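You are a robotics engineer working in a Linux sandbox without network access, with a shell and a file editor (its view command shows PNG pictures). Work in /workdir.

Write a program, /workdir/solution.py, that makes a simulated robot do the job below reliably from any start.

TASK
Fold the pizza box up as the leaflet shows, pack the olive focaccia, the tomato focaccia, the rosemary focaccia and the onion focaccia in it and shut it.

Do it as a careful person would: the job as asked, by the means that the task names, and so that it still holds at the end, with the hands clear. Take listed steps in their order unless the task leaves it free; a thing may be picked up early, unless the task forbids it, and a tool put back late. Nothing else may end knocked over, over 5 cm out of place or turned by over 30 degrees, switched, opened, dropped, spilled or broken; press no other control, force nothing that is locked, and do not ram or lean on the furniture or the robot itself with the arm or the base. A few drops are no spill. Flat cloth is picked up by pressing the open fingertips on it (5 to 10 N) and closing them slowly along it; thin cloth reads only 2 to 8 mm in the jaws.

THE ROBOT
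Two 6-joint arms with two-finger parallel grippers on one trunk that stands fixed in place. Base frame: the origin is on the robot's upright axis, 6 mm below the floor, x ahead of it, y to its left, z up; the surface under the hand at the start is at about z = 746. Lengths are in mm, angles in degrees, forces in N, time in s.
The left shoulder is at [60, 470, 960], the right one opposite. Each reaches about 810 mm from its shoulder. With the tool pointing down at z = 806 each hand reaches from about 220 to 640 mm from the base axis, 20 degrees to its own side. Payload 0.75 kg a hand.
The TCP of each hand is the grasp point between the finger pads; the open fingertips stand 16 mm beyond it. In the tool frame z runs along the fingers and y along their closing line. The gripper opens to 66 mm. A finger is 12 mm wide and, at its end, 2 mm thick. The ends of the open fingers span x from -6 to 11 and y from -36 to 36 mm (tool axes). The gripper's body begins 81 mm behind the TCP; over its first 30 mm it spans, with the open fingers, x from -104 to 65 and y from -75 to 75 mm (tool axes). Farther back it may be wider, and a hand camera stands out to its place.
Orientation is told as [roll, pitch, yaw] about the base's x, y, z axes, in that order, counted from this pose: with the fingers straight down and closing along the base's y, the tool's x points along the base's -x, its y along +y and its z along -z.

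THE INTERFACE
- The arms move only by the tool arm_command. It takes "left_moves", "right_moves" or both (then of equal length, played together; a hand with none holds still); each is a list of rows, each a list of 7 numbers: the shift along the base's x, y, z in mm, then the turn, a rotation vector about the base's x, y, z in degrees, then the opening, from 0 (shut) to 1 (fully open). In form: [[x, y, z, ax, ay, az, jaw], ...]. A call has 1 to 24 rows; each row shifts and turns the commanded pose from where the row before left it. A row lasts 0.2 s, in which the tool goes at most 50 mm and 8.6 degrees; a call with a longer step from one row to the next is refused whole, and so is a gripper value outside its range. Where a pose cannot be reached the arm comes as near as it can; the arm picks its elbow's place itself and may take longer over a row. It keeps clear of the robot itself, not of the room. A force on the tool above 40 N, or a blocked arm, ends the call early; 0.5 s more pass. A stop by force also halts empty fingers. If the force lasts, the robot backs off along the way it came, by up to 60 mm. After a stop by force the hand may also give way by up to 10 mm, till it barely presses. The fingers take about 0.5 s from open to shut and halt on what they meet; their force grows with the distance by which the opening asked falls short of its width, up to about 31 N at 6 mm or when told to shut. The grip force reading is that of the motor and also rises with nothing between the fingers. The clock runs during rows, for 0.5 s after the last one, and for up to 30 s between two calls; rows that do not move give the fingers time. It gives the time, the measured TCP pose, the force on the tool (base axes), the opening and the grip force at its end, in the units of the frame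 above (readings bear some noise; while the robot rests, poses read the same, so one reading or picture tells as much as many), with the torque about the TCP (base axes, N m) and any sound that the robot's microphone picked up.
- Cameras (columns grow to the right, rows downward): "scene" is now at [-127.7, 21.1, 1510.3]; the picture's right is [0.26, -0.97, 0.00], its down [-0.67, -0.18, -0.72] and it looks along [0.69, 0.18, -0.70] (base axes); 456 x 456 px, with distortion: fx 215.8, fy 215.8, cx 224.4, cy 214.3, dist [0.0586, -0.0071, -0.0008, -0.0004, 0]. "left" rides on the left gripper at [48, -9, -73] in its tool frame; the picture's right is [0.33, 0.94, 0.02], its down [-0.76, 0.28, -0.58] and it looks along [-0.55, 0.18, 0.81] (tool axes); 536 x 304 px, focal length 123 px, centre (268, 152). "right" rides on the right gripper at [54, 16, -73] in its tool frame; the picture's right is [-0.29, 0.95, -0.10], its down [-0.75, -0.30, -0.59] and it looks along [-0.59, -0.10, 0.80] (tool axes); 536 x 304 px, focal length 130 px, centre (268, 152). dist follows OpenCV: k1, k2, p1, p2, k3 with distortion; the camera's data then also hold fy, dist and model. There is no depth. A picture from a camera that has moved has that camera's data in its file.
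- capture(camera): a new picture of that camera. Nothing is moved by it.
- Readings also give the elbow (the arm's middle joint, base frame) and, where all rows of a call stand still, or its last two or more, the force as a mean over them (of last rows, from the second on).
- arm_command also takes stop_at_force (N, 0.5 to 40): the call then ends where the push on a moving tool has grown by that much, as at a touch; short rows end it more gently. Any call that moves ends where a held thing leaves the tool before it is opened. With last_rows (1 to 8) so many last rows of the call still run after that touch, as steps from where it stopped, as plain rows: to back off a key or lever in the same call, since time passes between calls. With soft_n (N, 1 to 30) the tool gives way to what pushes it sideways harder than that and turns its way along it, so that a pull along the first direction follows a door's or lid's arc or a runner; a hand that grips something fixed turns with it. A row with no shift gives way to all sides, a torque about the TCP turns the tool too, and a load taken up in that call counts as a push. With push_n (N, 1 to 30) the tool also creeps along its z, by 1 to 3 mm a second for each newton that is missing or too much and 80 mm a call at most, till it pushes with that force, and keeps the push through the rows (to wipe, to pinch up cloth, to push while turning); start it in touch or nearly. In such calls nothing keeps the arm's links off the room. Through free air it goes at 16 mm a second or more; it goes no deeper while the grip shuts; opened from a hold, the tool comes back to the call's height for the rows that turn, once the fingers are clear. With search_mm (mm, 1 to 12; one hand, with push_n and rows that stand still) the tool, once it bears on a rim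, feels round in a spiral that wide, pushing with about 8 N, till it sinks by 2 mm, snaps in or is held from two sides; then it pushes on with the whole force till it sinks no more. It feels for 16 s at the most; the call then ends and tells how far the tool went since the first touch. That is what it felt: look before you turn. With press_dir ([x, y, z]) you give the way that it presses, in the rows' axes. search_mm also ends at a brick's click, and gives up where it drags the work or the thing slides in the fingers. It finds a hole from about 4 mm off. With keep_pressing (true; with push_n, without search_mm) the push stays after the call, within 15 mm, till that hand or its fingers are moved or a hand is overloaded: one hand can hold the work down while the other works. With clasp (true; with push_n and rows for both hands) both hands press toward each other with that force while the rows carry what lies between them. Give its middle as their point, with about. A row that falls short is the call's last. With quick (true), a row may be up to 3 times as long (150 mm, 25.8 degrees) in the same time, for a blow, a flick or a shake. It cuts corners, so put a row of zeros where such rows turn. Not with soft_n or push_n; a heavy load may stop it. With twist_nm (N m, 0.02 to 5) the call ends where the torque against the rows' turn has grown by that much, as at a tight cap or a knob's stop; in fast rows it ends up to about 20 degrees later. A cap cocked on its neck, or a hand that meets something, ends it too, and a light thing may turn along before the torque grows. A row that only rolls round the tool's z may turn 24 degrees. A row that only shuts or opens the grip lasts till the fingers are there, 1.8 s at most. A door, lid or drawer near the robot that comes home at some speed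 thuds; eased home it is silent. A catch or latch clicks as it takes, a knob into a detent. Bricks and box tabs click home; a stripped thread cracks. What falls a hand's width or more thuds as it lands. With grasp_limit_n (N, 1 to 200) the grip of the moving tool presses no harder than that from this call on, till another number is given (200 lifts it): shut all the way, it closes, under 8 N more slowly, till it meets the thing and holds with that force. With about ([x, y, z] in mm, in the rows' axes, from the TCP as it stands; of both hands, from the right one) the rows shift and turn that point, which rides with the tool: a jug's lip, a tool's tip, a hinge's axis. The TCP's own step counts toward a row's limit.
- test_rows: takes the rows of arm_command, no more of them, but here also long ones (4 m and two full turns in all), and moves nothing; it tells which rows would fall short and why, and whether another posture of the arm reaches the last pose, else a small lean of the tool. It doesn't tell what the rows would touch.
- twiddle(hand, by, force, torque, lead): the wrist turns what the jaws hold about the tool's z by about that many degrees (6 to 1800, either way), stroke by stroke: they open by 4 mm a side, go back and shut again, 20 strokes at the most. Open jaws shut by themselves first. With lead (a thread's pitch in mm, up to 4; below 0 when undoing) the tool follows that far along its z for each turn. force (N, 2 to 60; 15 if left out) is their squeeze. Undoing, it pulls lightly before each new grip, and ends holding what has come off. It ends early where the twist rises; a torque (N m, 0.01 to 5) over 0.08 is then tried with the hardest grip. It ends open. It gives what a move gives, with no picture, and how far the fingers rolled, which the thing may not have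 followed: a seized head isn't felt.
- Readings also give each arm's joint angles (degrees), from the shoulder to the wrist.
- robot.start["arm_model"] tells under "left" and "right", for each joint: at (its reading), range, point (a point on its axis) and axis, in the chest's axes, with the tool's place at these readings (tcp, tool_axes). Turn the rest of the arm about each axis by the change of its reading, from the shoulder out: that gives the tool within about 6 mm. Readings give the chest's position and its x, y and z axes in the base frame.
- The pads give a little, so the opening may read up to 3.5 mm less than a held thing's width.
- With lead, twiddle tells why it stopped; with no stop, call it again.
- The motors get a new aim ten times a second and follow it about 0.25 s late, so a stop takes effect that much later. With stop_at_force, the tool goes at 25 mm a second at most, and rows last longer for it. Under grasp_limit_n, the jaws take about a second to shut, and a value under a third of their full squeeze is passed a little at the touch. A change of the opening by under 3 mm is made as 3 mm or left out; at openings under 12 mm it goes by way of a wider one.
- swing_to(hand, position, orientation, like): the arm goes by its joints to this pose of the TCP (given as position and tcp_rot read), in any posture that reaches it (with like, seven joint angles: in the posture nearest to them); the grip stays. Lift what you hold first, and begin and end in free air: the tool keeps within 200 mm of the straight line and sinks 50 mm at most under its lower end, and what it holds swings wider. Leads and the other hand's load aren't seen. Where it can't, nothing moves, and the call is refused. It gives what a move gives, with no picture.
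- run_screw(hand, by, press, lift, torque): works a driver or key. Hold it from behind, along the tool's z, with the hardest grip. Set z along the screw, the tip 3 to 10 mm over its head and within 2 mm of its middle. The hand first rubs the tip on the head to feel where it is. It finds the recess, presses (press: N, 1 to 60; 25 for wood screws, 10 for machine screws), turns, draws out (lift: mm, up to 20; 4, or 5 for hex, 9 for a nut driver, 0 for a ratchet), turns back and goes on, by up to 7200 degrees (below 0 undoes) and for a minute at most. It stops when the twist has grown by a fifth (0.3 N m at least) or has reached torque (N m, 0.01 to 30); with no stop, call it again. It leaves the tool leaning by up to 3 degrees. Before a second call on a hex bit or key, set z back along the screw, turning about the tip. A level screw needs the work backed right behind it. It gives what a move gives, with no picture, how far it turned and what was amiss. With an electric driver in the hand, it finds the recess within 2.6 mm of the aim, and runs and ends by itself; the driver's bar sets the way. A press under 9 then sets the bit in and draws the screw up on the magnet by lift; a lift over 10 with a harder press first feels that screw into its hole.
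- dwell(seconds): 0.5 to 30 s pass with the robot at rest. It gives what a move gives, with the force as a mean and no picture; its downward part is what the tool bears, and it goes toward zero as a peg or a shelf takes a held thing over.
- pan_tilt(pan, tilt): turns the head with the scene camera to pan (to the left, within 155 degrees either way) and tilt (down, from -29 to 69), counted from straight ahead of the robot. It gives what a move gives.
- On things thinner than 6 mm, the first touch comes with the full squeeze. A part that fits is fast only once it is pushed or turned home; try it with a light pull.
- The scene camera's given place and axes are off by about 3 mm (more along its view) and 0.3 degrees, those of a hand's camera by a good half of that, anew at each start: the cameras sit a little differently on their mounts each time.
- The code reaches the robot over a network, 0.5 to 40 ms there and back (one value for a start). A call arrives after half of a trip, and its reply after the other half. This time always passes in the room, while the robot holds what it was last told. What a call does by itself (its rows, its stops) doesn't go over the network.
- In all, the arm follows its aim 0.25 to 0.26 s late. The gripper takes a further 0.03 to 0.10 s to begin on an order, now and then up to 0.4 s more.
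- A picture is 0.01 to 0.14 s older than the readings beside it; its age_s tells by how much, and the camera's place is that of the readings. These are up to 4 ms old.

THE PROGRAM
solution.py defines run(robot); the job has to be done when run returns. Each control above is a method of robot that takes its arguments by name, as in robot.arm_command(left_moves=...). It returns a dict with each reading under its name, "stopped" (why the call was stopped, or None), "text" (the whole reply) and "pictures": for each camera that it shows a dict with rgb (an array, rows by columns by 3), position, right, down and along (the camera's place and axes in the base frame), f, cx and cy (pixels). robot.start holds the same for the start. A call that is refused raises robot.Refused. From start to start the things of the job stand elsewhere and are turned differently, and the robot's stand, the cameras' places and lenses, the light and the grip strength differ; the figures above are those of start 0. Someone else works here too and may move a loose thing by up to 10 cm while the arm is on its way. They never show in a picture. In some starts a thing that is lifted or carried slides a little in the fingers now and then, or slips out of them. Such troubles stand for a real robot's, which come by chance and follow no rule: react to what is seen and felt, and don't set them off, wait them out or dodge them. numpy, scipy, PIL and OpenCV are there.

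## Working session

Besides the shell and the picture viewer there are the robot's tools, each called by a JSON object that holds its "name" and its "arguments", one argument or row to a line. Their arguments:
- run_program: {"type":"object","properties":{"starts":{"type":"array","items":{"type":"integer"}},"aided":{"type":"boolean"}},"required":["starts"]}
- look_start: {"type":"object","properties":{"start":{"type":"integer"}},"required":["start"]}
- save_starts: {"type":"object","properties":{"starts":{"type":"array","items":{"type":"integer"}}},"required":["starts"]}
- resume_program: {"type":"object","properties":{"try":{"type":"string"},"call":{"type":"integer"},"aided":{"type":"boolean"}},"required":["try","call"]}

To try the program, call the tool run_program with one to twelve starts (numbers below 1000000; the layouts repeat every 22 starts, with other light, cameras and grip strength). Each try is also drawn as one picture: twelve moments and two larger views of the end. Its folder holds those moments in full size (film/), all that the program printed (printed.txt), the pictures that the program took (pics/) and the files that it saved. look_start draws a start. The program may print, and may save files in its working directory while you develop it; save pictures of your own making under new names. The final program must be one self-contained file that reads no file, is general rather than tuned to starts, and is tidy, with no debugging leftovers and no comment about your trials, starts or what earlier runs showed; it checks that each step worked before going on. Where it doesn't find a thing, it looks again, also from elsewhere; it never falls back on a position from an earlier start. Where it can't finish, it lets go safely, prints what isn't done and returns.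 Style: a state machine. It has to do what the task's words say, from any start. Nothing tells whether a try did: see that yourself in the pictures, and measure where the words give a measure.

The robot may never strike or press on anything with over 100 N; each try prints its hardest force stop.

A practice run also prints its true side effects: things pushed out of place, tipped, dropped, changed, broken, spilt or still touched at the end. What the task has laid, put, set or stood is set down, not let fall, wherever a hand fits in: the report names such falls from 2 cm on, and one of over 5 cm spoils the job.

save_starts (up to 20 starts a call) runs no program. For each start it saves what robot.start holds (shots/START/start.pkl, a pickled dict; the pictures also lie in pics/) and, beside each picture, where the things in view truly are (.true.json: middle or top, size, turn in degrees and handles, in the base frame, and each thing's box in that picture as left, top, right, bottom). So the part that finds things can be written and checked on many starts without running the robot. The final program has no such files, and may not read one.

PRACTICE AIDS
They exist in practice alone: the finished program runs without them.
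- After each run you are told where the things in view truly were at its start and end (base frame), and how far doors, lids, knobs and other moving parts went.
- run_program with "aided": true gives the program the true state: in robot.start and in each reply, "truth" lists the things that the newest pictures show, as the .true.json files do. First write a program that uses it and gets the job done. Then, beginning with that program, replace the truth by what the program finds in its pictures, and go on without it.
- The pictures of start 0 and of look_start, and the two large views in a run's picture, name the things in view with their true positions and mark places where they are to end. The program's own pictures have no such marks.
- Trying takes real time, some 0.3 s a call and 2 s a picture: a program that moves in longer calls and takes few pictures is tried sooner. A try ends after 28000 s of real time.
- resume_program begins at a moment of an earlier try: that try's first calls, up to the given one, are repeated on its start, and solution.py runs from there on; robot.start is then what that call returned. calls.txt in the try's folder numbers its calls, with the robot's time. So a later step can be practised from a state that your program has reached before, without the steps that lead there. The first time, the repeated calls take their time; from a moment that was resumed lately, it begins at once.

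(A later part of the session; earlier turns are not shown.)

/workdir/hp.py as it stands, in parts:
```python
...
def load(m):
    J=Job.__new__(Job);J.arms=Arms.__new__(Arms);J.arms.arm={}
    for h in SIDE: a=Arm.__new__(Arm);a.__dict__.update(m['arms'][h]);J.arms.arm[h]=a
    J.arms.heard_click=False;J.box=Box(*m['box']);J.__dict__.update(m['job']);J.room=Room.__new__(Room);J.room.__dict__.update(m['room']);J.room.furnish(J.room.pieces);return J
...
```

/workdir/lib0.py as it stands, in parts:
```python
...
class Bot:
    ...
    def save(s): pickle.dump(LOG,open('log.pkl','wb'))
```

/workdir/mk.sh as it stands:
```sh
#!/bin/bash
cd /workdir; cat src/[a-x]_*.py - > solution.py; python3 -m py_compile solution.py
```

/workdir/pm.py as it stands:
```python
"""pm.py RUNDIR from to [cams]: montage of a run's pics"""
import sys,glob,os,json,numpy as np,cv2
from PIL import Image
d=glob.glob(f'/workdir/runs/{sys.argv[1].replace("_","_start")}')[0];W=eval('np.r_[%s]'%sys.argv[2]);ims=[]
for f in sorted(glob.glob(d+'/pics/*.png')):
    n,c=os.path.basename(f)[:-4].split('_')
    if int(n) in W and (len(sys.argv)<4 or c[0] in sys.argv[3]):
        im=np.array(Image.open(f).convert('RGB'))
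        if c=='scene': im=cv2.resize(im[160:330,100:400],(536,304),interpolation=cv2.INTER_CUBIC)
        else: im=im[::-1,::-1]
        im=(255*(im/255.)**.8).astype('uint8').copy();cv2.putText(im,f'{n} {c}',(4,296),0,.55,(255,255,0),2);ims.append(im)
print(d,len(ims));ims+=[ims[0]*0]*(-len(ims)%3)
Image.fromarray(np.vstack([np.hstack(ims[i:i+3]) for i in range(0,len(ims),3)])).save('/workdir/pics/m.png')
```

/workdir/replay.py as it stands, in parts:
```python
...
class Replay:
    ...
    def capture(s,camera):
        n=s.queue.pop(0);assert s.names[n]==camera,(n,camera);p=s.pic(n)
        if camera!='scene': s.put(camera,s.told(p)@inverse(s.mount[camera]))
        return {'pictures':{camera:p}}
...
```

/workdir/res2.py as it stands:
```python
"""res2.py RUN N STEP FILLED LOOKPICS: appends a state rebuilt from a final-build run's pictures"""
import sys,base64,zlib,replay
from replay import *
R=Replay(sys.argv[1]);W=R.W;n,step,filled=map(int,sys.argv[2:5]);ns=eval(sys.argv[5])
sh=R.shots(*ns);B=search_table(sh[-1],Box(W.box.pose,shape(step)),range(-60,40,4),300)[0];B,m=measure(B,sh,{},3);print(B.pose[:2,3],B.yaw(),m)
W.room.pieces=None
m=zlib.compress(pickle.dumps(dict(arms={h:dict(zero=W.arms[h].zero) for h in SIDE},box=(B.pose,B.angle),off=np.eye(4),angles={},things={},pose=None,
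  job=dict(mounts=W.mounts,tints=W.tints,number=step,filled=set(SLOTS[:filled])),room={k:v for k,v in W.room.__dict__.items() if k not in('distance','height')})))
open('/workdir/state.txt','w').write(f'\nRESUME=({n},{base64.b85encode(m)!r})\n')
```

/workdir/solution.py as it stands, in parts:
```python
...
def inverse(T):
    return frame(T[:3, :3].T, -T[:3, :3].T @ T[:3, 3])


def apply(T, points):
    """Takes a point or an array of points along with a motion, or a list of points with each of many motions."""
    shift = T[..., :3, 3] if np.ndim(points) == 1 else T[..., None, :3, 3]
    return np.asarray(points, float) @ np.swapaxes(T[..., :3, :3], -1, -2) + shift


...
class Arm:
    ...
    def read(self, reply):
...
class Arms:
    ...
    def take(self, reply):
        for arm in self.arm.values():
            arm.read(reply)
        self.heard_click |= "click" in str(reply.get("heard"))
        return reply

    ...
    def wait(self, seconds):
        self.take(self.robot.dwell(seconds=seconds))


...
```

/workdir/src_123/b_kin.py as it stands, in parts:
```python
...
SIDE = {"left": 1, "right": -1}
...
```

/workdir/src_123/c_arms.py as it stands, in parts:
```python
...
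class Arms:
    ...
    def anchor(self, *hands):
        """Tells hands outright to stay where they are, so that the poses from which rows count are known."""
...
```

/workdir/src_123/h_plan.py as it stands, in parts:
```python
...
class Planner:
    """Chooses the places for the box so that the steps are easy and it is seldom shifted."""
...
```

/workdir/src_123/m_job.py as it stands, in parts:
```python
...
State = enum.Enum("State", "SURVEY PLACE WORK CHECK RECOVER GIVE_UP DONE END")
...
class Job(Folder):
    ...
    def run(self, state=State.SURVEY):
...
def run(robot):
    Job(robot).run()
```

```bash
cd /workdir && sed -n 778,786p runs/123_start157/calls.txt; python3 res2.py 123_157 783 13 3 "(736,742,737)" && cp state.txt state157.txt && ./mk.sh <<'E' && cat state157.txt >> solution.py

def trial():
    LOUD[0]=1
    A.anchor(*SIDE)
    J.planner=Planner(J.room);LAST[0]=14
    try: J.run(State.WORK)
    except Halt: pass
E
```

```text
778 1542.2 s arm_command
779 1542.9 s arm_command
780 1544.2 s arm_command
781 1546.4 s arm_command
782 1549.9 s arm_command
783 1549.9 s capture
784 1554.2 s arm_command
785 1554.2 s capture
786 1558.0 s arm_command
[330.9  42.4] -5.690077071313548 0.6139362208820338
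```

{"name": "resume_program", "arguments": {
  "try": "123_start157",
  "call": 783,
  "aided": true
}}

```text
start 157: the program ran to its end; ended at 1924 s after 205 calls; force stops 0; side effects: onion focaccia was dropped, not set down; onion focaccia was let fall 8 cm into its place; picture: runs/127_start157/film.png
truly, at the start (base frame, mm): pizza box middle [389.0, 184.0, 736.0], turned 8.0 degrees; olive focaccia middle [522.0, -178.0, 756.0], turned 122.0 degrees; pizza box inside top [388.0, 185.0, 738.0], turned 8.0 degrees; tomato focaccia middle [595.0, -137.0, 756.0], turned 152.0 degrees; rosemary focaccia middle [455.0, -140.0, 756.0], turned -134.0 degrees; onion focaccia middle [523.0, -84.0, 756.0], turned 88.0 degrees; pizza box front wall middle [404.0, 79.0, 736.0], turned to -0.0 degrees (shut 90.0, open 0.0); pizza box left front ear middle [280.0, 59.0, 736.0], turned to -0.0 degrees (shut 90.0, open 0.0); pizza box left side middle [264.0, 165.0, 736.0], turned to 0.0 degrees (shut 90.0, open 0.0); pizza box wall top middle [408.0, 52.0, 736.0], turned to -0.0 degrees (shut 90.0, open 0.0); pizza box inner wall middle [412.0, 25.0, 736.0], turned to -0.0 degrees (shut 90.0, open 0.0); pizza box back wall middle [374.0, 288.0, 736.0], turned to -0.0 degrees (shut 90.0, open 0.0); pizza box left back ear middle [249.0, 270.0, 736.0], turned to 0.0 degrees (shut 90.0, open 0.0); pizza box right front ear middle [528.0, 95.0, 736.0], turned to -0.0 degrees (shut 90.0, open 0.0); pizza box right side middle [513.0, 202.0, 736.0], turned to 0.0 degrees (shut 90.0, open 0.0); serving board middle [517.0, -133.0, 741.0], turned -134.0 degrees
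truly, at the end (base frame, mm): pizza box middle [333.0, 40.0, 736.0], turned -6.0 degrees; olive focaccia middle [374.0, 81.0, 748.0], turned -97.0 degrees; pizza box inside top [333.0, 42.0, 738.0], turned -6.0 degrees; tomato focaccia middle [299.0, 95.0, 748.0], turned -97.0 degrees; rosemary focaccia middle [365.0, 12.0, 748.0], turned -97.0 degrees; onion focaccia middle [350.0, -76.0, 764.0], turned 87.0 degrees; pizza box left lid wing middle [259.0, 231.0, 817.0], turned to 100.3 degrees (shut 90.0, open 0.0); pizza box lid flap middle [359.0, 290.0, 858.0], turned to 69.8 degrees (shut 90.0, open 0.0); pizza box lid middle [353.0, 228.0, 800.0], turned to -0.1 degrees (shut 90.0, open 0.0); serving board middle [517.0, -133.0, 741.0], turned -133.0 degrees; pizza box left back ear middle [267.0, 129.0, 761.0], turned to 84.4 degrees (shut 90.0, open 0.0); pizza box right lid wing middle [446.0, 211.0, 817.0], turned to 97.9 degrees (shut 90.0, open 0.0); pizza box back wall middle [344.0, 142.0, 749.0], turned to 30.8 degrees (shut 90.0, open 0.0); pizza box left side middle [232.0, 51.0, 760.0], turned to 89.0 degrees (shut 90.0, open 0.0); pizza box right back ear middle [416.0, 109.0, 761.0], turned to 91.6 degrees (shut 90.0, open 0.0); pizza box wall top middle [325.0, -38.0, 785.0], turned to 85.3 degrees (shut 90.0, open 0.0)
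truly, parts that move: pizza box front wall turns from 90 (shut) to 0 (open) degrees: -0 at the start, -0 to 90.5 on the way, 89.4 at the end; pizza box left front ear turns from 90 (shut) to 0 (open) degrees: -0 at the start, -28.2 to 153.6 on the way, 89.6 at the end; pizza box left side turns from 90 (shut) to 0 (open) degrees: 0 at the start, 0 to 148.5 on the way, 89 at the end; pizza box wall top turns from 90 (shut) to 0 (open) degrees: -0 at the start, -0 to 107 on the way, 85.3 at the end; pizza box inner wall turns from 90 (shut) to 0 (open) degrees: -0 at the start, -0 to 110.1 on the way, 93.8 at the end; pizza box back wall turns from 90 (shut) to 0 (open) degrees: -0 at the start, -1.5 to 90.6 on the way, 30.8 at the end; pizza box left back ear turns from 90 (shut) to 0 (open) degrees: 0 at the start, -28.5 to 167.5 on the way, 84.4 at the end; pizza box right front ear turns from 90 (shut) to 0 (open) degrees: -0 at the start, -16.3 to 148 on the way, 89.6 at the end
nbe=95/84
#816 look m0.61 e[-3 4]0.3 fbe=95/0 nbe=95/84
#819 PACKED 3/3 0 ol[40 41 9]-1 to[-36 48 9]-1 ro[38 -28 9]-1 on[31 -117 25]3t90 [333 40]y-6 fbe=92
#833 upright score=34 [333 40]y-6
#835 upright score=18 [333 40]y-6
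#837 upright score=22 [333 40]y-6
#839 upright score=108 [333 40]y-6
#841 upright score=49 [333 40]y-6
#843 upright score=37 [333 40]y-6
#843 TROUBLE a focaccia was not found [333 40]y-6
Starting over with packing the focaccias because a focaccia was not found.
#847 glance m0.60 e[-3 2]0.4 nbe=95/84
#852 look m0.59 e[-3 3]0.2 nbe=95/84
#855 PACKED 3/3 0 ol[40 41 9]-1 to[-36 48 9]-1 ro[38 -28 9]-1 on[32 -117 25]3t90 [333 40]y-6
#869 upright score=35 [333 40]y-6
#871 upright score=17 [333 40]y-6
#873 upright score=22 [333 40]y-6
#875 upright score=102 [333 40]y-6
#877 upright score=50 [333 40]y-6
#879 upright score=23 [333 40]y-6
#879 TROUBLE a focaccia was not found [333 40]y-6
Starting over with packing the focaccias because a focaccia was not found.
#883 glance m0.65 e[-3 3]0.3 nbe=95/84
#888 look m0.61 e[-3 4]0.2 nbe=95/84
#891 PACKED 3/3 0 ol[39 41 9]-1 to[-37 48 9]-1 ro[37 -28 9]-1 on[32 -117 25]3t90 [333 40]y-6
#905 upright score=36 [333 40]y-6
#907 upright score=17 [333 40]y-6
#909 upright score=23 [333 40]y-6
#911 upright score=105 [333 40]y-6
#913 upright score=42 [333 40]y-6
#915 upright score=42 [333 40]y-6
#915 TROUBLE a focaccia was not found [333 40]y-6
Starting over with packing the focaccias because a focaccia was not found.
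#919 glance m0.64 e[-4 2]0.2 nbe=95/84
#924 look m0.60 e[-3 4]0.2 nbe=95/84
#927 PACKED 3/3 0 ol[39 41 9]-1 to[-37 48 9]-1 ro[38 -28 9]-1 on[32 -117 25]3t90 [333 40]y-6
#941 upright score=34 [333 40]y-6
#943 upright score=18 [333 40]y-6
#945 upright score=22 [333 40]y-6
#947 upright score=106 [333 40]y-6
#949 upright score=44 [333 40]y-6
#951 upright score=36 [333 40]y-6
#951 TROUBLE a focaccia was not found [333 40]y-6
Starting over with packing the focaccias because a focaccia was not found.
#955 glance m0.64 e[-3 2]0.1 nbe=95/84
#960 look m0.61 e[-2 3]0.3 nbe=95/84
#963 PACKED 3/3 0 ol[39 41 9]-1 to[-37 48 9]-1 ro[37 -28 9]-1 on[31 -117 25]3t90 [333 40]y-6
#977 upright score=34 [333 40]y-6
#979 upright score=17 [333 40]y-6
#981 upright score=21 [333 40]y-6
#983 upright score=104 [333 40]y-6
#985 upright score=37 [333 40]y-6
#987 upright score=25 [333 40]y-6
#987 TROUBLE a focaccia was not found [333 40]y-6
Stopped because a focaccia was not found. Not done: packing the focaccias, shutting the lid.
```

```bash
cd /workdir && head -16 runs/127_start157/detail.txt | cut -c1-260; ls runs/127_start157/pics/*.png | head -9 | xargs -n1 basename | tr '\n' ' '; python3 - <<'E'
import pickle
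L=pickle.load(open('runs/127_start157/log.pkl','rb'))['log']
for i,l in enumerate(L[783:812],784):
    o=l[3];print(i,l[0],o['t'],o['right_position'],o['right_tcp_rot'],o['right_grip_width'],o['right_grip_force'],l[2].get('stopped'))
E
```

```text
#787 PACKED 3/3 0 ol[39 42 9]-1 to[-37 49 9]-1 ro[37 -27 9]-1 on[205 -108 17]4 [333 40]y-6 ffe=90 fs=89 flap=70 front=89 inner=94 nbe=84 nfe=90 ns=89 nw=100 top=85
#789 hues [[-24, 9, 29]] [333 40]y-6 back=31 fw=98
#789 grips pitch=20 lean=15 cost=8.5 room=62.1 [333 40]y-6
#791 piece on err[-2 -1 4] 2 moved=4.4 [333 40]y-6
#795 piece on err[-5 -0 4] 2 moved=2.9 [333 40]y-6
#799 GRASP r[205 -119 16] off[-1 -2 -2] F[-2 -1 1] w43 [333 40]y-6
#802 seat like=99 [333 40]y-6
!! 803 stopped in row 9 (right hand) the held thing left the tool; the commanded pose is now the measured one
#805 TROUBLE the focaccia is not between the fingers [333 40]y-6
#811 glance m0.62 e[-3 3]0.2 fbe=95/0 nbe=95/84
#816 look m0.61 e[-3 4]0.3 fbe=95/0 nbe=95/84
#819 PACKED 3/3 0 ol[40 41 9]-1 to[-36 48 9]-1 ro[38 -28 9]-1 on[31 -117 25]3t90 [333 40]y-6 fbe=92
#833 upright score=34 [333 40]y-6
#835 upright score=18 [333 40]y-6
#837 upright score=22 [333 40]y-6
#839 upright score=108 [333 40]y-6
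1000_right.png 1002_right.png 1004_right.png 1006_right.png 1008_right.png 1010_right.png 1012_right.png 1014_right.png 1016_left.png 784 swing_to 1550.9 [315.8, 11.5, 889.2] [4.0, -14.5, 54.4] 66.0 0.1 None
785 swing_to 1551.6 [315.1, 11.8, 888.8] [4.2, -14.5, 54.3] 66.0 0.1 None
786 arm_command 1555.1 [317.3, 5.9, 885.8] [4.1, -13.5, 54.4] 66.0 0.1 None
787 capture 1555.1 [317.3, 5.9, 885.8] [4.1, -13.5, 54.4] 66.0 0.1 None
788 arm_command 1560.0 [477.3, -169.3, 899.4] [3.6, -8.2, 28.8] 66.0 0.1 None
789 capture 1560.0 [477.3, -169.3, 899.4] [3.6, -8.2, 28.8] 66.0 0.1 None
790 arm_command 1564.4 [520.9, -101.0, 862.5] [-1.8, -22.1, 86.0] 60.9 0.0 None
791 capture 1564.4 [520.9, -101.0, 862.5] [-1.8, -22.1, 86.0] 60.9 0.0 None
792 arm_command 1566.9 [523.2, -102.6, 810.8] [-1.8, -21.5, 84.1] 60.9 0.1 None
793 arm_command 1567.6 [523.8, -101.8, 810.7] [-2.1, -21.9, 84.4] 60.9 0.0 None
794 arm_command 1568.3 [523.5, -103.3, 810.3] [-1.7, -21.8, 84.3] 60.9 0.1 None
795 capture 1568.3 [523.5, -103.3, 810.3] [-1.7, -21.8, 84.3] 60.9 0.1 None
796 arm_command 1570.0 [523.8, -106.4, 803.8] [-2.0, -22.1, 84.3] 60.9 0.1 None
797 arm_command 1571.7 [523.4, -106.1, 778.1] [-1.6, -22.0, 83.8] 60.9 0.0 None
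798 arm_command 1574.0 [523.0, -107.0, 775.7] [-1.5, -21.9, 83.9] 42.8 2.9 None
799 dwell 1575.2 [523.0, -107.0, 775.7] [-1.5, -21.9, 83.9] 42.8 2.2 None
800 capture 1575.2 [523.0, -107.0, 775.7] [-1.5, -21.9, 83.9] 42.8 2.2 None
801 arm_command 1577.1 [524.4, -107.5, 850.8] [-1.9, -22.0, 84.3] 42.8 2.2 None
802 capture 1577.1 [524.4, -107.5, 850.8] [-1.9, -22.0, 84.3] 42.8 2.2 None
803 arm_command 1580.0 [331.1, -49.4, 874.0] [3.5, -16.5, 78.1] 23.1 0.1 stopped in row 9 (right hand): the held thing left the tool; the commanded pose is now the measured one
804 swing_to 1580.7 [331.2, -49.4, 874.0] [3.5, -16.5, 78.1] 14.3 0.1 None
805 swing_to 1581.4 [330.7, -49.9, 873.8] [3.6, -16.3, 78.1] 0.0 3.8 None
806 arm_command 1582.1 [329.9, -50.5, 872.6] [3.7, -16.2, 78.1] 0.0 3.8 None
807 arm_command 1583.0 [330.4, -50.9, 872.9] [3.7, -16.3, 78.2] 16.0 0.0 None
808 arm_command 1586.3 [326.0, -69.4, 972.3] [3.8, -16.6, 78.7] 16.0 0.0 None
809 capture 1586.3 [326.0, -69.4, 972.3] [3.8, -16.6, 78.7] 16.0 0.0 None
810 capture 1586.3 [326.0, -69.4, 972.3] [3.8, -16.6, 78.7] 16.0 0.0 None
811 capture 1586.3 [326.0, -69.4, 972.3] [3.8, -16.6, 78.7] 16.0 0.0 None
812 arm_command 1590.1 [326.0, -69.4, 972.4] [3.8, -16.6, 78.7] 16.0 0.0 None
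```

```bash
cd /workdir && grep -l "focaccia is not between" runs/*/printed.txt | cut -d/ -f2 | tr '\n' ' '; echo; for d in $(grep -l "focaccia is not between" runs/{08,09,10,11,12}*/printed.txt); do echo "$d: $(grep -c 'focaccia is not between' $d) $(tail -1 $d | cut -c1-150)"; done; ls runs/127_start157; ls runs/127_start157/pics | grep png | sort -n | head -12 | tr '\n' ' '; grep -l "four focaccias and is shut" runs/*/printed.txt | wc -l; cat t2_pe.txt
```

```text
084_start36 084_start43 092_start111 092_start114 092_start118 101_start114 104_start124 105_start130 105_start134 105_start135 105_start138 114_start231 123_start157 127_start157 
runs/084_start36/printed.txt: 1 ['#710 DID 14 shut_lid [390 2]y-1 back=90 flap=88 lid=93']
runs/084_start43/printed.txt: 1 ['#670 DID 14 shut_lid [389 28]y-4 back=90 flap=88 lid=93']
runs/092_start111/printed.txt: 2 The box is folded, holds the four focaccias and is shut.
runs/092_start114/printed.txt: 2 The box is folded, holds the four focaccias and is shut.
runs/092_start118/printed.txt: 1 The box is folded, holds the four focaccias and is shut.
runs/101_start114/printed.txt: 2 ['#750 DID 14 shut_lid [412 14]y-17 back=88 fbe=91 flap=88 lid=92 nbe=91']
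runs/104_start124/printed.txt: 2 ['#723 DID 14 shut_lid [392 17]y-1 back=87 fbe=90 flap=87 lid=92']
runs/105_start130/printed.txt: 1 The box is folded, holds the four focaccias and is shut.
runs/105_start134/printed.txt: 1 The box is folded, holds the four focaccias and is shut.
runs/105_start135/printed.txt: 1 Stopped because a focaccia was not found. Not done: packing the focaccias, shutting the lid.
runs/105_start138/printed.txt: 1 The box is folded, holds the four focaccias and is shut.
runs/114_start231/printed.txt: 1 #232 PACKED 4/4 0 ol[36 42 11]-3 to[-38 39 11]-1 ro[36 -23 11]1 on[-38 -29 11]1 [361 65]y-26
runs/123_start157/printed.txt: 1 Stopped because the box was not recognised. Not done: packing the focaccias, shutting the lid.
runs/127_start157/printed.txt: 2 Stopped because a focaccia was not found. Not done: packing the focaccias, shutting the lid.
calls.txt
detail.txt
film
film.png
log.pkl
pics
printed.txt
solution.py
845_right.png 849_right.png 851_right.png 853_right.png 857_right.png 862_right.png 864_right.png 872_left.png 873_right.png 874_scene.png 877_left.png 878_right.png 73
(806, 807, 808) [306.7 108.8] -1.1 26 0.36 [0.26, 0.26, 0.69]
(813, 814, 815) [306.8 108.9] -1.1 26 0.32 [0.25, 0.17, 0.67]
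(824, 825, 826) [307.5 109.1] -1.0 26 0.4 [0.29, 0.33, 0.69]
3.0s 459 pose [[0.8, 2.4, 5.8], [0.8, 1.9, 6.2], [0.2, 0.5, 1.2]] fit [0.38, 0.51, 0.66]
fs:0±2 ns:-3±4 nfe:1±8 ffe:0±3 front:1±2 top:0±2 inner:-1±2 fbe:1±1 nbe:-1±2 back:-0±1 fw:-2±4 nw:-1±2 flap:-0±1 lid:-0±1
13 01_110#361s6 ns*=52/86; 01_110#411s6 top*=3/81 ns*=12/89; 01_110#474s6 top*=3/92 ns*=6/90; 01_110#493s6 top*=3/92 ns*=6/90; 01_110#551s6 top*=3/93 ns*=9/90; 01_113#220s2 P[-6,-1,0]f0.66; 01_113#530s10 P[-1,5,0]f0.51; 01_114#212s2 P[-5,1,0]f0.71; 01_227#189s2 P[-5,-1,0]f0.76; 04_126#502s13 P[0,5,0]f0.54; 90_32#285s2 P[-5,0,0]f0.61; 90_45#538s10 P[1,6,1]f0.46; 90_45#739s14 P[2,5,1]f0.55

real	11m46.251s
user	22m34.708s
sys	0m4.811s
```

```bash
cd /workdir && python3 - <<'E'
import pickle
for r in '084_start36 084_start43 101_start114 104_start124'.split():
    L=pickle.load(open(f'runs/{r}/log.pkl','rb'))['log']
    for i,l in enumerate(L):
        if l and l[2].get('stopped') and 'left the tool' in l[2]['stopped'] and i>450:
            print(r,i+1,l[2]['stopped'][:30],len(l[1].get('right_moves',[])))
            for m in L[i-3:i+1]:
                o=m[3];print('    ',m[0],o['t'],o['right_position'],o['right_tcp_rot'],o['right_grip_width'],o['right_grip_force'])
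for r in '092_start111 092_start114 092_start118 105_start130 105_start134 105_start135 105_start138 123_start157'.split():
    C=[l.split() for l in open(f'runs/{r}/calls.txt')];C=[c for c in C if c and c[0].isdigit()]
    for i,c in enumerate(C):
        if i>450 and c[3]=='swing_to' and C[i-1][3]!='swing_to':
            j=max(k for k in range(i) if C[k][3]=='dwell');print(r,c[0],'calls since grasp',i-j-1,[round(float(C[k][1])-float(C[j][1]),1) for k in range(j+1,i)])
E
python3 pm.py 127_157 857:875,880:915
```

```text
084_start36 503 stopped in row 4 (left hand):  0
     arm_command 941.0 [366.8, -70.8, 791.2] [2.0, -12.8, -0.1] 8.2 33.0
     arm_command 941.7 [366.8, -70.8, 791.2] [2.0, -12.8, -0.2] 8.2 33.3
     arm_command 943.4 [371.4, -74.3, 791.0] [2.1, -12.8, -1.3] 8.5 32.9
     arm_command 945.0 [370.6, -73.2, 791.1] [2.2, -12.8, -1.3] 9.0 33.1
084_start36 547 stopped in row 9 (right hand): 24
     arm_command 1016.2 [361.1, -283.9, 783.8] [1.7, -20.9, 9.5] 40.8 3.3
     dwell 1017.4 [361.1, -283.9, 783.8] [1.7, -20.9, 9.5] 40.8 2.9
     arm_command 1019.1 [363.3, -284.9, 857.6] [1.5, -21.5, 9.4] 40.8 3.2
     arm_command 1022.7 [415.6, -167.1, 860.4] [-0.7, -19.5, 37.9] 12.8 0.1
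084_start36 633 stopped in row 7 (right hand): 7
     arm_command 1178.0 [419.3, -39.0, 841.9] [-0.6, -15.8, 87.8] 46.0 1.1
     arm_command 1178.7 [419.5, -38.2, 845.6] [-0.7, -16.1, 87.8] 46.0 1.4
     arm_command 1180.4 [420.2, -36.5, 803.8] [-0.9, -16.4, 88.0] 46.0 1.5
     arm_command 1182.8 [420.2, -36.1, 777.7] [-1.1, -16.3, 88.0] 41.2 0.1
084_start43 475 stopped in row 3 (left hand):  0
     arm_command 864.1 [368.6, -49.6, 780.4] [0.7, -11.5, -2.5] 8.3 26.9
     arm_command 865.9 [369.3, -50.2, 780.3] [0.8, -11.4, -2.9] 8.8 26.6
     arm_command 867.1 [369.2, -49.7, 780.3] [0.9, -11.4, -3.0] 8.8 27.4
     arm_command 868.6 [369.0, -49.4, 780.2] [0.9, -11.5, -3.2] 8.8 26.7
084_start43 477 stopped (left hand): the held  0
     arm_command 867.1 [369.2, -49.7, 780.3] [0.9, -11.4, -3.0] 8.8 27.4
     arm_command 868.6 [369.0, -49.4, 780.2] [0.9, -11.5, -3.2] 8.8 26.7
     swing_to 869.9 [369.0, -49.5, 780.2] [0.9, -11.5, -3.3] 8.8 26.6
     swing_to 870.5 [369.0, -49.5, 780.2] [1.0, -11.4, -3.5] 8.8 26.9
084_start43 546 stopped in row 6 (right hand): 6
     dwell 989.8 [546.3, -299.2, 781.0] [-1.5, -25.7, 98.5] 36.9 4.5
     arm_command 991.6 [546.7, -299.1, 853.8] [-1.5, -25.7, 98.7] 36.9 4.2
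     arm_command 996.9 [351.0, 54.3, 846.7] [-0.1, -28.0, 86.1] 36.9 4.5
     arm_command 1000.2 [351.3, 54.4, 799.2] [-0.1, -27.9, 86.2] 10.1 0.1
101_start114 527 stopped in row 3 (left hand):  0
     arm_command 1058.7 [378.2, -16.3, 776.7] [-1.7, -12.8, 1.1] 8.4 22.0
     arm_command 1060.5 [379.3, -16.7, 776.6] [-1.5, -12.9, 0.5] 8.7 22.5
     arm_command 1061.8 [379.3, -16.4, 776.6] [-1.4, -12.9, 0.4] 8.7 22.2
     arm_command 1063.4 [378.9, -16.1, 776.5] [-1.3, -12.9, 0.4] 8.7 22.0
101_start114 661 stopped in row 6 (right hand): 6
     arm_command 1305.1 [290.1, -207.1, 779.6] [0.2, -11.0, -80.1] 60.8 0.0
     arm_command 1307.5 [291.3, -204.3, 781.6] [0.5, -10.6, -80.1] 43.7 2.1
     dwell 1308.7 [291.3, -204.3, 781.6] [0.5, -10.5, -80.1] 43.7 1.6
     arm_command 1311.1 [289.8, -208.0, 850.3] [0.2, -11.2, -80.1] 24.7 0.1
104_start124 512 stopped in row 4 (left hand):  0
     arm_command 1024.6 [370.8, -54.5, 785.0] [1.6, -12.7, -0.1] 8.5 20.9
     arm_command 1025.3 [370.8, -54.5, 785.0] [1.6, -12.7, -0.1] 8.5 20.9
     arm_command 1027.0 [371.7, -55.2, 784.8] [1.7, -12.6, -0.8] 8.7 20.6
     arm_command 1029.1 [371.8, -55.0, 784.9] [1.8, -12.7, -1.0] 8.7 20.8
104_start124 636 stopped in row 6 (right hand): 6
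     arm_command 1242.9 [486.8, -244.9, 785.4] [1.8, -6.0, -23.3] 61.0 0.1
     arm_command 1245.7 [488.6, -244.5, 786.4] [2.0, -6.1, -23.5] 41.6 3.0
     dwell 1247.0 [488.6, -244.4, 786.4] [2.0, -6.1, -23.5] 41.6 3.6
     arm_command 1249.0 [486.7, -244.9, 856.6] [2.2, -6.0, -23.1] 31.5 0.0
092_start111 580 calls since grasp 1 [2.7]
092_start114 515 calls since grasp 10 [2.6, 3.5, 4.7, 10.3, 11.2, 14.5, 15.3, 17.0, 18.3, 19.8]
092_start118 488 calls since grasp 10 [2.5, 3.4, 4.5, 10.1, 11.1, 14.4, 15.1, 16.0, 17.7, 19.4]
092_start118 492 calls since grasp 14 [2.5, 3.4, 4.5, 10.1, 11.1, 14.4, 15.1, 16.0, 17.7, 19.4, 20.1, 20.8, 21.6, 23.1]
105_start130 572 calls since grasp 9 [2.5, 3.4, 4.6, 10.2, 11.1, 14.4, 15.1, 16.8, 18.9]
105_start130 707 calls since grasp 1 [2.5]
105_start134 530 calls since grasp 53 [1.8, 3.6, 9.3, 10.2, 10.3, 13.3, 19.4, 19.4, 19.5, 19.6, 27.9, 33.5, 33.6, 33.6, 36.0, 36.8, 38.5, 41.1, 41.8, 42.6, 43.9, 45.9, 51.3, 55.4, 55.4, 55.5, 55.5, 60.4, 60.4, 60.5, 63.0, 63.7, 64.4, 66.0, 67.7, 68.9, 69.8, 73.5, 75.2, 76.0, 76.7, 78.9, 80.4, 81.9, 83.2, 85.0, 86.6, 88.1, 90.7, 92.8, 94.4, 95.8, 97.9]
105_start134 534 calls since grasp 57 [1.8, 3.6, 9.3, 10.2, 10.3, 13.3, 19.4, 19.4, 19.5, 19.6, 27.9, 33.5, 33.6, 33.6, 36.0, 36.8, 38.5, 41.1, 41.8, 42.6, 43.9, 45.9, 51.3, 55.4, 55.4, 55.5, 55.5, 60.4, 60.4, 60.5, 63.0, 63.7, 64.4, 66.0, 67.7, 68.9, 69.8, 73.5, 75.2, 76.0, 76.7, 78.9, 80.4, 81.9, 83.2, 85.0, 86.6, 88.1, 90.7, 92.8, 94.4, 95.8, 97.9, 98.6, 99.4, 100.1, 101.5]
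105_start134 539 calls since grasp 62 [1.8, 3.6, 9.3, 10.2, 10.3, 13.3, 19.4, 19.4, 19.5, 19.6, 27.9, 33.5, 33.6, 33.6, 36.0, 36.8, 38.5, 41.1, 41.8, 42.6, 43.9, 45.9, 51.3, 55.4, 55.4, 55.5, 55.5, 60.4, 60.4, 60.5, 63.0, 63.7, 64.4, 66.0, 67.7, 68.9, 69.8, 73.5, 75.2, 76.0, 76.7, 78.9, 80.4, 81.9, 83.2, 85.0, 86.6, 88.1, 90.7, 92.8, 94.4, 95.8, 97.9, 98.6, 99.4, 100.1, 101.5, 102.7, 103.5, 104.3, 106.4, 108.2]
105_start134 657 calls since grasp 28 [1.5, 3.7, 4.8, 6.0, 9.3, 9.3, 9.4, 9.4, 16.5, 17.2, 17.3, 20.3, 23.8, 23.8, 23.9, 23.9, 30.8, 30.8, 30.9, 33.1, 33.9, 35.0, 36.2, 40.2, 43.5, 45.3, 46.5, 48.6]
105_start134 813 calls since grasp 1 [2.8]
105_start135 592 calls since grasp 9 [2.6, 3.5, 4.7, 10.4, 11.3, 14.7, 16.4, 17.8, 18.9]
105_start135 659 calls since grasp 2 [1.8, 4.6]
105_start138 496 calls since grasp 9 [2.7, 3.7, 4.8, 10.5, 11.4, 14.7, 15.5, 17.2, 19.0]
105_start138 500 calls since grasp 13 [2.7, 3.7, 4.8, 10.5, 11.4, 14.7, 15.5, 17.2, 19.0, 19.7, 20.4, 21.2, 22.8]
105_start138 653 calls since grasp 1 [2.8]
123_start157 669 calls since grasp 8 [2.5, 3.4, 4.5, 9.9, 10.8, 14.1, 15.8, 17.7]
123_start157 797 calls since grasp 2 [2.2, 5.9]
123_start157 840 calls since grasp 45 [2.2, 5.9, 6.6, 7.3, 8.1, 9.0, 12.3, 12.3, 12.3, 12.3, 15.9, 21.8, 21.8, 21.9, 21.9, 27.6, 33.1, 33.2, 33.2, 35.4, 36.1, 36.9, 38.4, 40.9, 41.8, 43.7, 49.3, 53.9, 53.9, 53.9, 54.0, 58.0, 58.0, 62.5, 62.5, 66.8, 66.8, 69.3, 70.1, 70.8, 70.8, 72.4, 73.2, 73.9, 75.3]
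/workdir/runs/127_start157 24
```

View /workdir/pics/m.png

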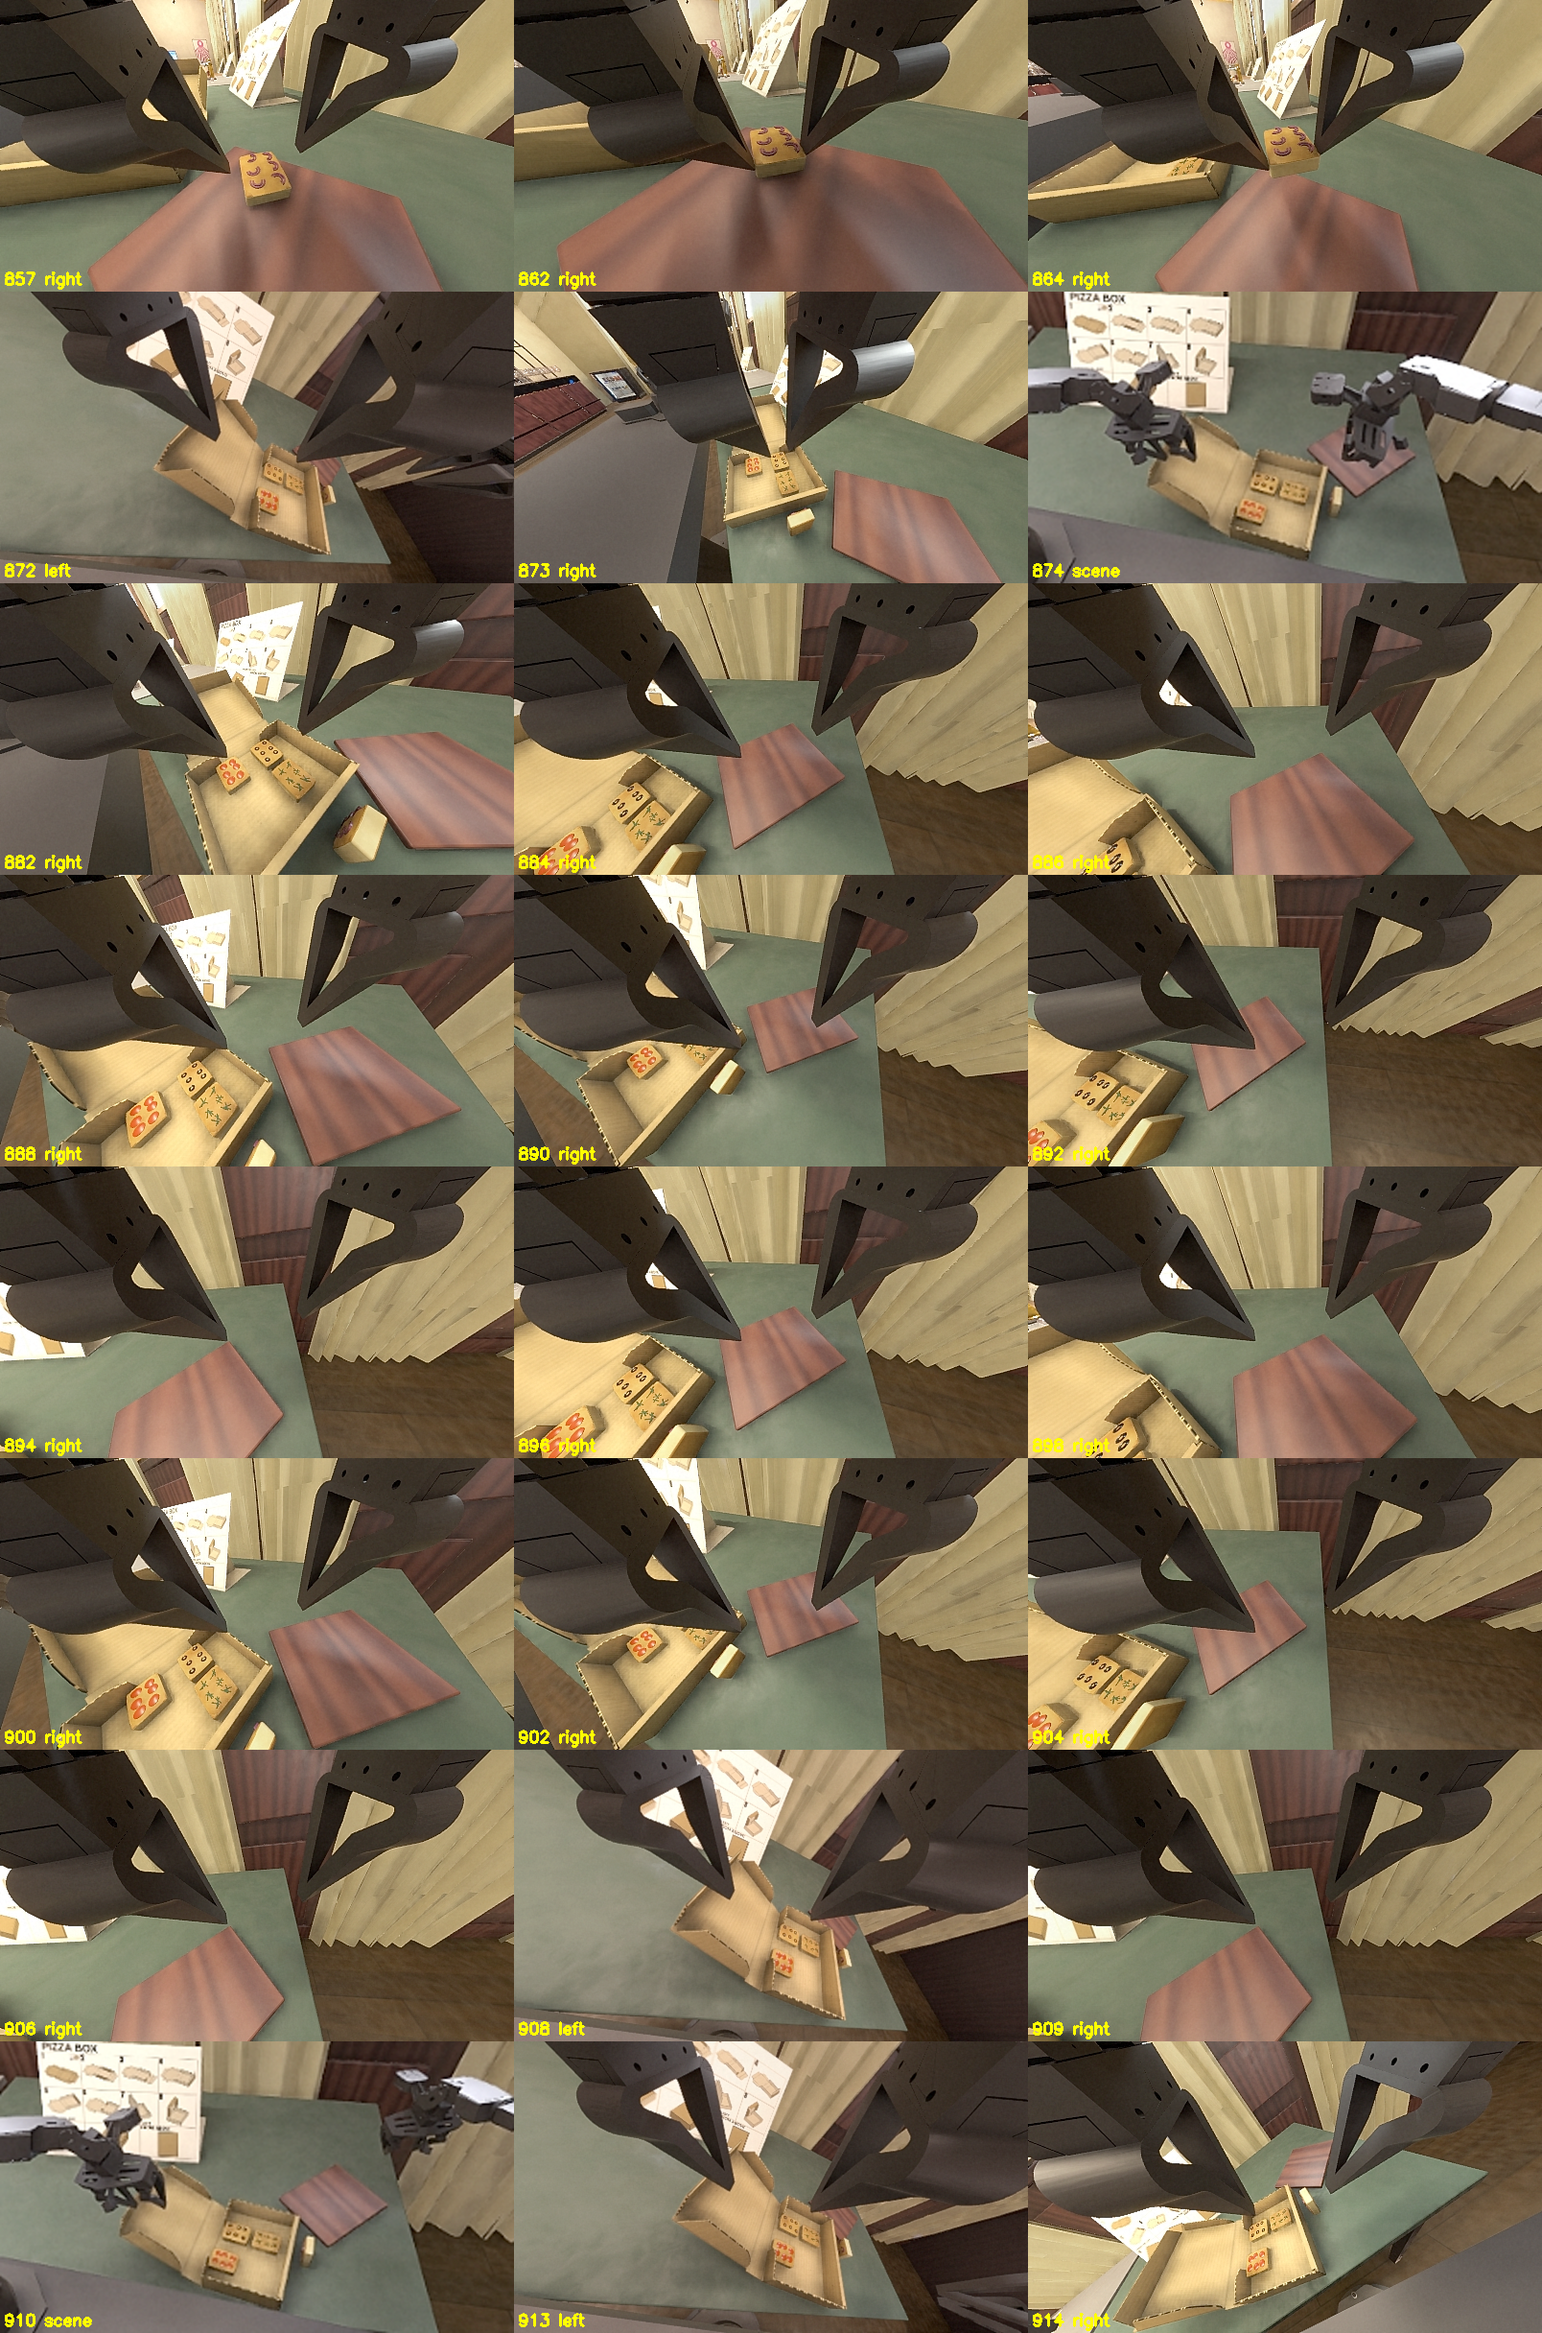

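```bash
cd /workdir && sed 's/RESUME=(783/RESUME=(797/' state157.txt > state157b.txt; cat > tr_slip.txt <<'E'

def trial():
    LOUD[0]=1
    arm=A['right']
    def where(tag):
        S.capture(camera='right');t=S.things['onion focaccia'];r=arm.reading
        print(tag,S.last['t'],np.round(r[:3,3]),'rel',np.round(np.array(t['centre'])-r[:3,3]),'tool',np.round(apply(inverse(r),t['centre'])),'tilt',t['tilt'],'w',arm.width,S.last['right_grip_force'])
    def go(rows,**k):
        o=A.take(S.arm_command(right_moves=rows,**k))
        if o['stopped']: print(o['stopped'][:70])
    where('open');print(S.things['onion focaccia'])
    if DEEP: go([[0,0,-DEEP,0,0,0,.92]]);where('deeper')
    go([[0,0,0,0,0,0,j] for j in (.6,.3,0)],grasp_limit_n=FORCE);A.wait(.7);where('grip')
    for k in range(3): go([[0,0,12.5,0,0,0,0]]*2);where('lift')
    for k in range(10):
        go([[-20,5,0,0,0,0,0]]);where('carry')
        if arm.width<30: break
FORCE,DEEP=3.5,0
E
./mk.sh < tr_slip.txt && cat state157b.txt >> solution.py
```

```text
(no output)
```

{"name": "resume_program", "arguments": {
  "try": "127_start157",
  "call": 797,
  "aided": true
}}

```text
start 157: the program ran to its end; ended at 1586 s after 30 calls; force stops 0; side effects: onion focaccia is still touched; picture: runs/128_start157/film.png
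truly, at the start (base frame, mm): pizza box middle [389.0, 184.0, 736.0], turned 8.0 degrees; olive focaccia middle [522.0, -178.0, 756.0], turned 122.0 degrees; pizza box inside top [388.0, 185.0, 738.0], turned 8.0 degrees; tomato focaccia middle [595.0, -137.0, 756.0], turned 152.0 degrees; rosemary focaccia middle [455.0, -140.0, 756.0], turned -134.0 degrees; onion focaccia middle [523.0, -84.0, 756.0], turned 88.0 degrees; pizza box front wall middle [404.0, 79.0, 736.0], turned to -0.0 degrees (shut 90.0, open 0.0); pizza box left front ear middle [280.0, 59.0, 736.0], turned to -0.0 degrees (shut 90.0, open 0.0); pizza box left side middle [264.0, 165.0, 736.0], turned to 0.0 degrees (shut 90.0, open 0.0); pizza box wall top middle [408.0, 52.0, 736.0], turned to -0.0 degrees (shut 90.0, open 0.0); pizza box inner wall middle [412.0, 25.0, 736.0], turned to -0.0 degrees (shut 90.0, open 0.0); pizza box back wall middle [374.0, 288.0, 736.0], turned to -0.0 degrees (shut 90.0, open 0.0); pizza box left back ear middle [249.0, 270.0, 736.0], turned to 0.0 degrees (shut 90.0, open 0.0); pizza box right front ear middle [528.0, 95.0, 736.0], turned to -0.0 degrees (shut 90.0, open 0.0); pizza box right side middle [513.0, 202.0, 736.0], turned to 0.0 degrees (shut 90.0, open 0.0); serving board middle [517.0, -133.0, 741.0], turned -134.0 degrees
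truly, at the end (base frame, mm): pizza box middle [333.0, 40.0, 736.0], turned -6.0 degrees; olive focaccia middle [374.0, 80.0, 748.0], turned -97.0 degrees; pizza box inside top [333.0, 42.0, 738.0], turned -6.0 degrees; tomato focaccia middle [299.0, 95.0, 748.0], turned -97.0 degrees; rosemary focaccia middle [365.0, 12.0, 748.0], turned -97.0 degrees; onion focaccia middle [325.0, -36.0, 824.0], turned 89.0 degrees; pizza box wall top middle [325.0, -38.0, 785.0], turned to 85.3 degrees (shut 90.0, open 0.0); pizza box front wall middle [324.0, -41.0, 760.0], turned to 89.4 degrees (shut 90.0, open 0.0); pizza box inner wall middle [325.0, -34.0, 761.0], turned to 93.8 degrees (shut 90.0, open 0.0); pizza box left lid wing middle [259.0, 231.0, 817.0], turned to 100.3 degrees (shut 90.0, open 0.0); pizza box lid flap middle [359.0, 290.0, 858.0], turned to 69.8 degrees (shut 90.0, open 0.0); pizza box right side middle [434.0, 30.0, 760.0], turned to 89.0 degrees (shut 90.0, open 0.0); pizza box left side middle [232.0, 51.0, 760.0], turned to 89.0 degrees (shut 90.0, open 0.0); pizza box lid middle [353.0, 228.0, 800.0], turned to -0.1 degrees (shut 90.0, open 0.0); pizza box right back ear middle [416.0, 109.0, 761.0], turned to 91.6 degrees (shut 90.0, open 0.0); pizza box left back ear middle [267.0, 128.0, 761.0], turned to 84.4 degrees (shut 90.0, open 0.0)
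truly, parts that move: pizza box front wall turns from 90 (shut) to 0 (open) degrees: -0 at the start, -0 to 89.4 on the way, 89.4 at the end; pizza box left front ear turns from 90 (shut) to 0 (open) degrees: -0 at the start, -0 to -0 on the way, -0 at the end; pizza box left side turns from 90 (shut) to 0 (open) degrees: 0 at the start, 0 to 89 on the way, 89 at the end; pizza box wall top turns from 90 (shut) to 0 (open) degrees: -0 at the start, -0 to 85.3 on the way, 85.3 at the end; pizza box inner wall turns from 90 (shut) to 0 (open) degrees: -0 at the start, -0 to 93.8 on the way, 93.8 at the end; pizza box back wall turns from 90 (shut) to 0 (open) degrees: -0 at the start, -0 to -0 on the way, -0 at the end; pizza box left back ear turns from 90 (shut) to 0 (open) degrees: 0 at the start, 0 to 84.4 on the way, 84.4 at the end; pizza box right front ear turns from 90 (shut) to 0 (open) degrees: -0 at the start, -0 to -0 on the way, -0 at the end
open 1571.7 [ 523. -106.  778.] rel [  1.  21. -22.] tool [-11.   2.  28.] tilt 0 w 60.9 0.0
{'name': 'onion focaccia', 'centre': [524.0, -85.0, 756.0], 'size': [58.0, 44.0, 20.0], 'yaw': 88.0, 'tilt': 0, 'foot_top_z': [746.0, 767.0]}
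grip 1575.9 [ 523. -107.  776.] rel [ -1.  23. -20.] tool [-14.   4.  27.] tilt 0 w 42.2 2.8
lift 1576.8 [ 520. -110.  785.] rel [ -1.  23. -19.] tool [-14.   3.  26.] tilt 0 w 42.2 2.6
lift 1577.7 [ 519. -111.  807.] rel [ -1.  22. -19.] tool [-13.   3.  26.] tilt 1 w 42.2 2.4
lift 1578.7 [ 520. -110.  832.] rel [ -1.  22. -20.] tool [-14.   3.  26.] tilt 1 w 42.2 2.2
carry 1579.4 [ 505. -105.  836.] rel [ -1.  23. -20.] tool [-14.   3.  26.] tilt 0 w 42.2 2.5
carry 1580.1 [ 485. -100.  838.] rel [ -1.  23. -20.] tool [-14.   4.  26.] tilt 0 w 42.2 2.4
carry 1580.8 [465. -95. 839.] rel [ -1.  23. -19.] tool [-14.   3.  26.] tilt 0 w 42.2 2.7
carry 1581.5 [444. -89. 840.] rel [ -0.  23. -19.] tool [-14.   3.  26.] tilt 1 w 42.2 3.0
carry 1582.3 [425. -84. 841.] rel [ -1.  23. -19.] tool [-14.   4.  26.] tilt 1 w 42.2 2.9
carry 1583.0 [405. -79. 841.] rel [ -1.  23. -19.] tool [-14.   4.  26.] tilt 1 w 42.2 2.9
carry 1583.7 [386. -74. 842.] rel [ -2.  23. -19.] tool [-15.   5.  26.] tilt 1 w 42.2 2.9
carry 1584.4 [366. -70. 842.] rel [ -2.  22. -19.] tool [-14.   5.  25.] tilt 1 w 42.2 2.0
carry 1585.2 [346. -65. 843.] rel [ -1.  23. -19.] tool [-14.   4.  25.] tilt 1 w 42.2 3.1
carry 1585.9 [326. -59. 842.] rel [ -2.  23. -18.] tool [-15.   5.  25.] tilt 1 w 42.2 2.2
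```

```bash
cd /workdir && python3 - <<'E'
import pickle,numpy as np
from PIL import Image
L=pickle.load(open('runs/127_start157/log.pkl','rb'))['log']
np.set_printoptions(precision=1,suppress=True,linewidth=200)
for i in (797,800,802): print(np.array(L[i][1]['right_moves']))
rows={i:L[i][1] for i in (797,800,802)}
t=open('tr_slip.txt').read().split("    where('open')")[0]+f'''    R={rows!r}
    go(R[797]['right_moves'],grasp_limit_n=3.5);A.wait(.7);where('grip')
    go(R[800]['right_moves']);where('lift')
    r=R[802]['right_moves']
    for a,b in ((0,5),(5,7),(7,9),(9,14)):
        go(r[a:b]);where('carry')
'''
open('tr_slip2.txt','w').write(t)
ims=[Image.open(f'runs/127_start157/pics/{n}_right.png').rotate(180).crop((220,100,340,200)).resize((720,600),Image.BICUBIC) for n in (862,864)]
Image.fromarray(np.hstack(ims)).save('pics/m.png')
E
./mk.sh < tr_slip2.txt && cat state157b.txt >> solution.py
```

```text
[[ 0.   0.   0.  -0.   0.   0.   0.6]
 [ 0.   0.   0.  -0.   0.   0.   0.3]
 [ 0.   0.   0.  -0.   0.   0.   0. ]]
[[ 3.2  1.6 26.   0.6 -1.  -0.3  0. ]
 [ 1.9  1.3 13.8  0.3 -0.5  0.1  0. ]
 [ 0.8  0.7 12.5  0.2 -0.3  0.1  0. ]
 [-0.6 -0.2 10.6  0.   0.   0.1  0. ]
 [-0.6 -0.2 10.6  0.   0.   0.1  0. ]
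 [-0.6 -0.2 10.6  0.   0.   0.1  0. ]
 [-0.6 -0.3 10.6  0.   0.   0.1  0. ]]
[[ -1.1  -0.5  20.1   0.    0.    0.1   0. ]
 [-34.4   1.5  -7.8  -0.9   1.7  -0.2   0. ]
 [-27.2  -1.5  -1.6  -0.6   1.   -0.7   0. ]
 [-26.8   0.6  -1.4  -0.6   1.   -0.7   0. ]
 [-25.8   4.   -1.1  -0.6   0.9  -0.7   0. ]
 [-24.5   8.2  -0.8  -0.6   0.8  -0.6   0. ]
 [-23.1  12.7  -0.5  -0.6   0.8  -0.6   0. ]
 [-19.1  20.   -2.   -0.6   0.8  -0.5   0. ]
 [-21.1  19.5  -5.   -1.1   1.   -0.5   0. ]
 [-19.4  22.3   0.3  -0.6   0.6  -0.5   0. ]
 [-18.9  22.8   0.4  -0.5   0.5  -0.5   0. ]
 [ -2.4  -3.7 -17.5  -0.6   0.3   0.3   0. ]
 [ -0.    0.1  -5.6   0.    0.   -0.1   0. ]
 [  0.1   0.   -2.4  -0.   -0.   -0.    0. ]]
```

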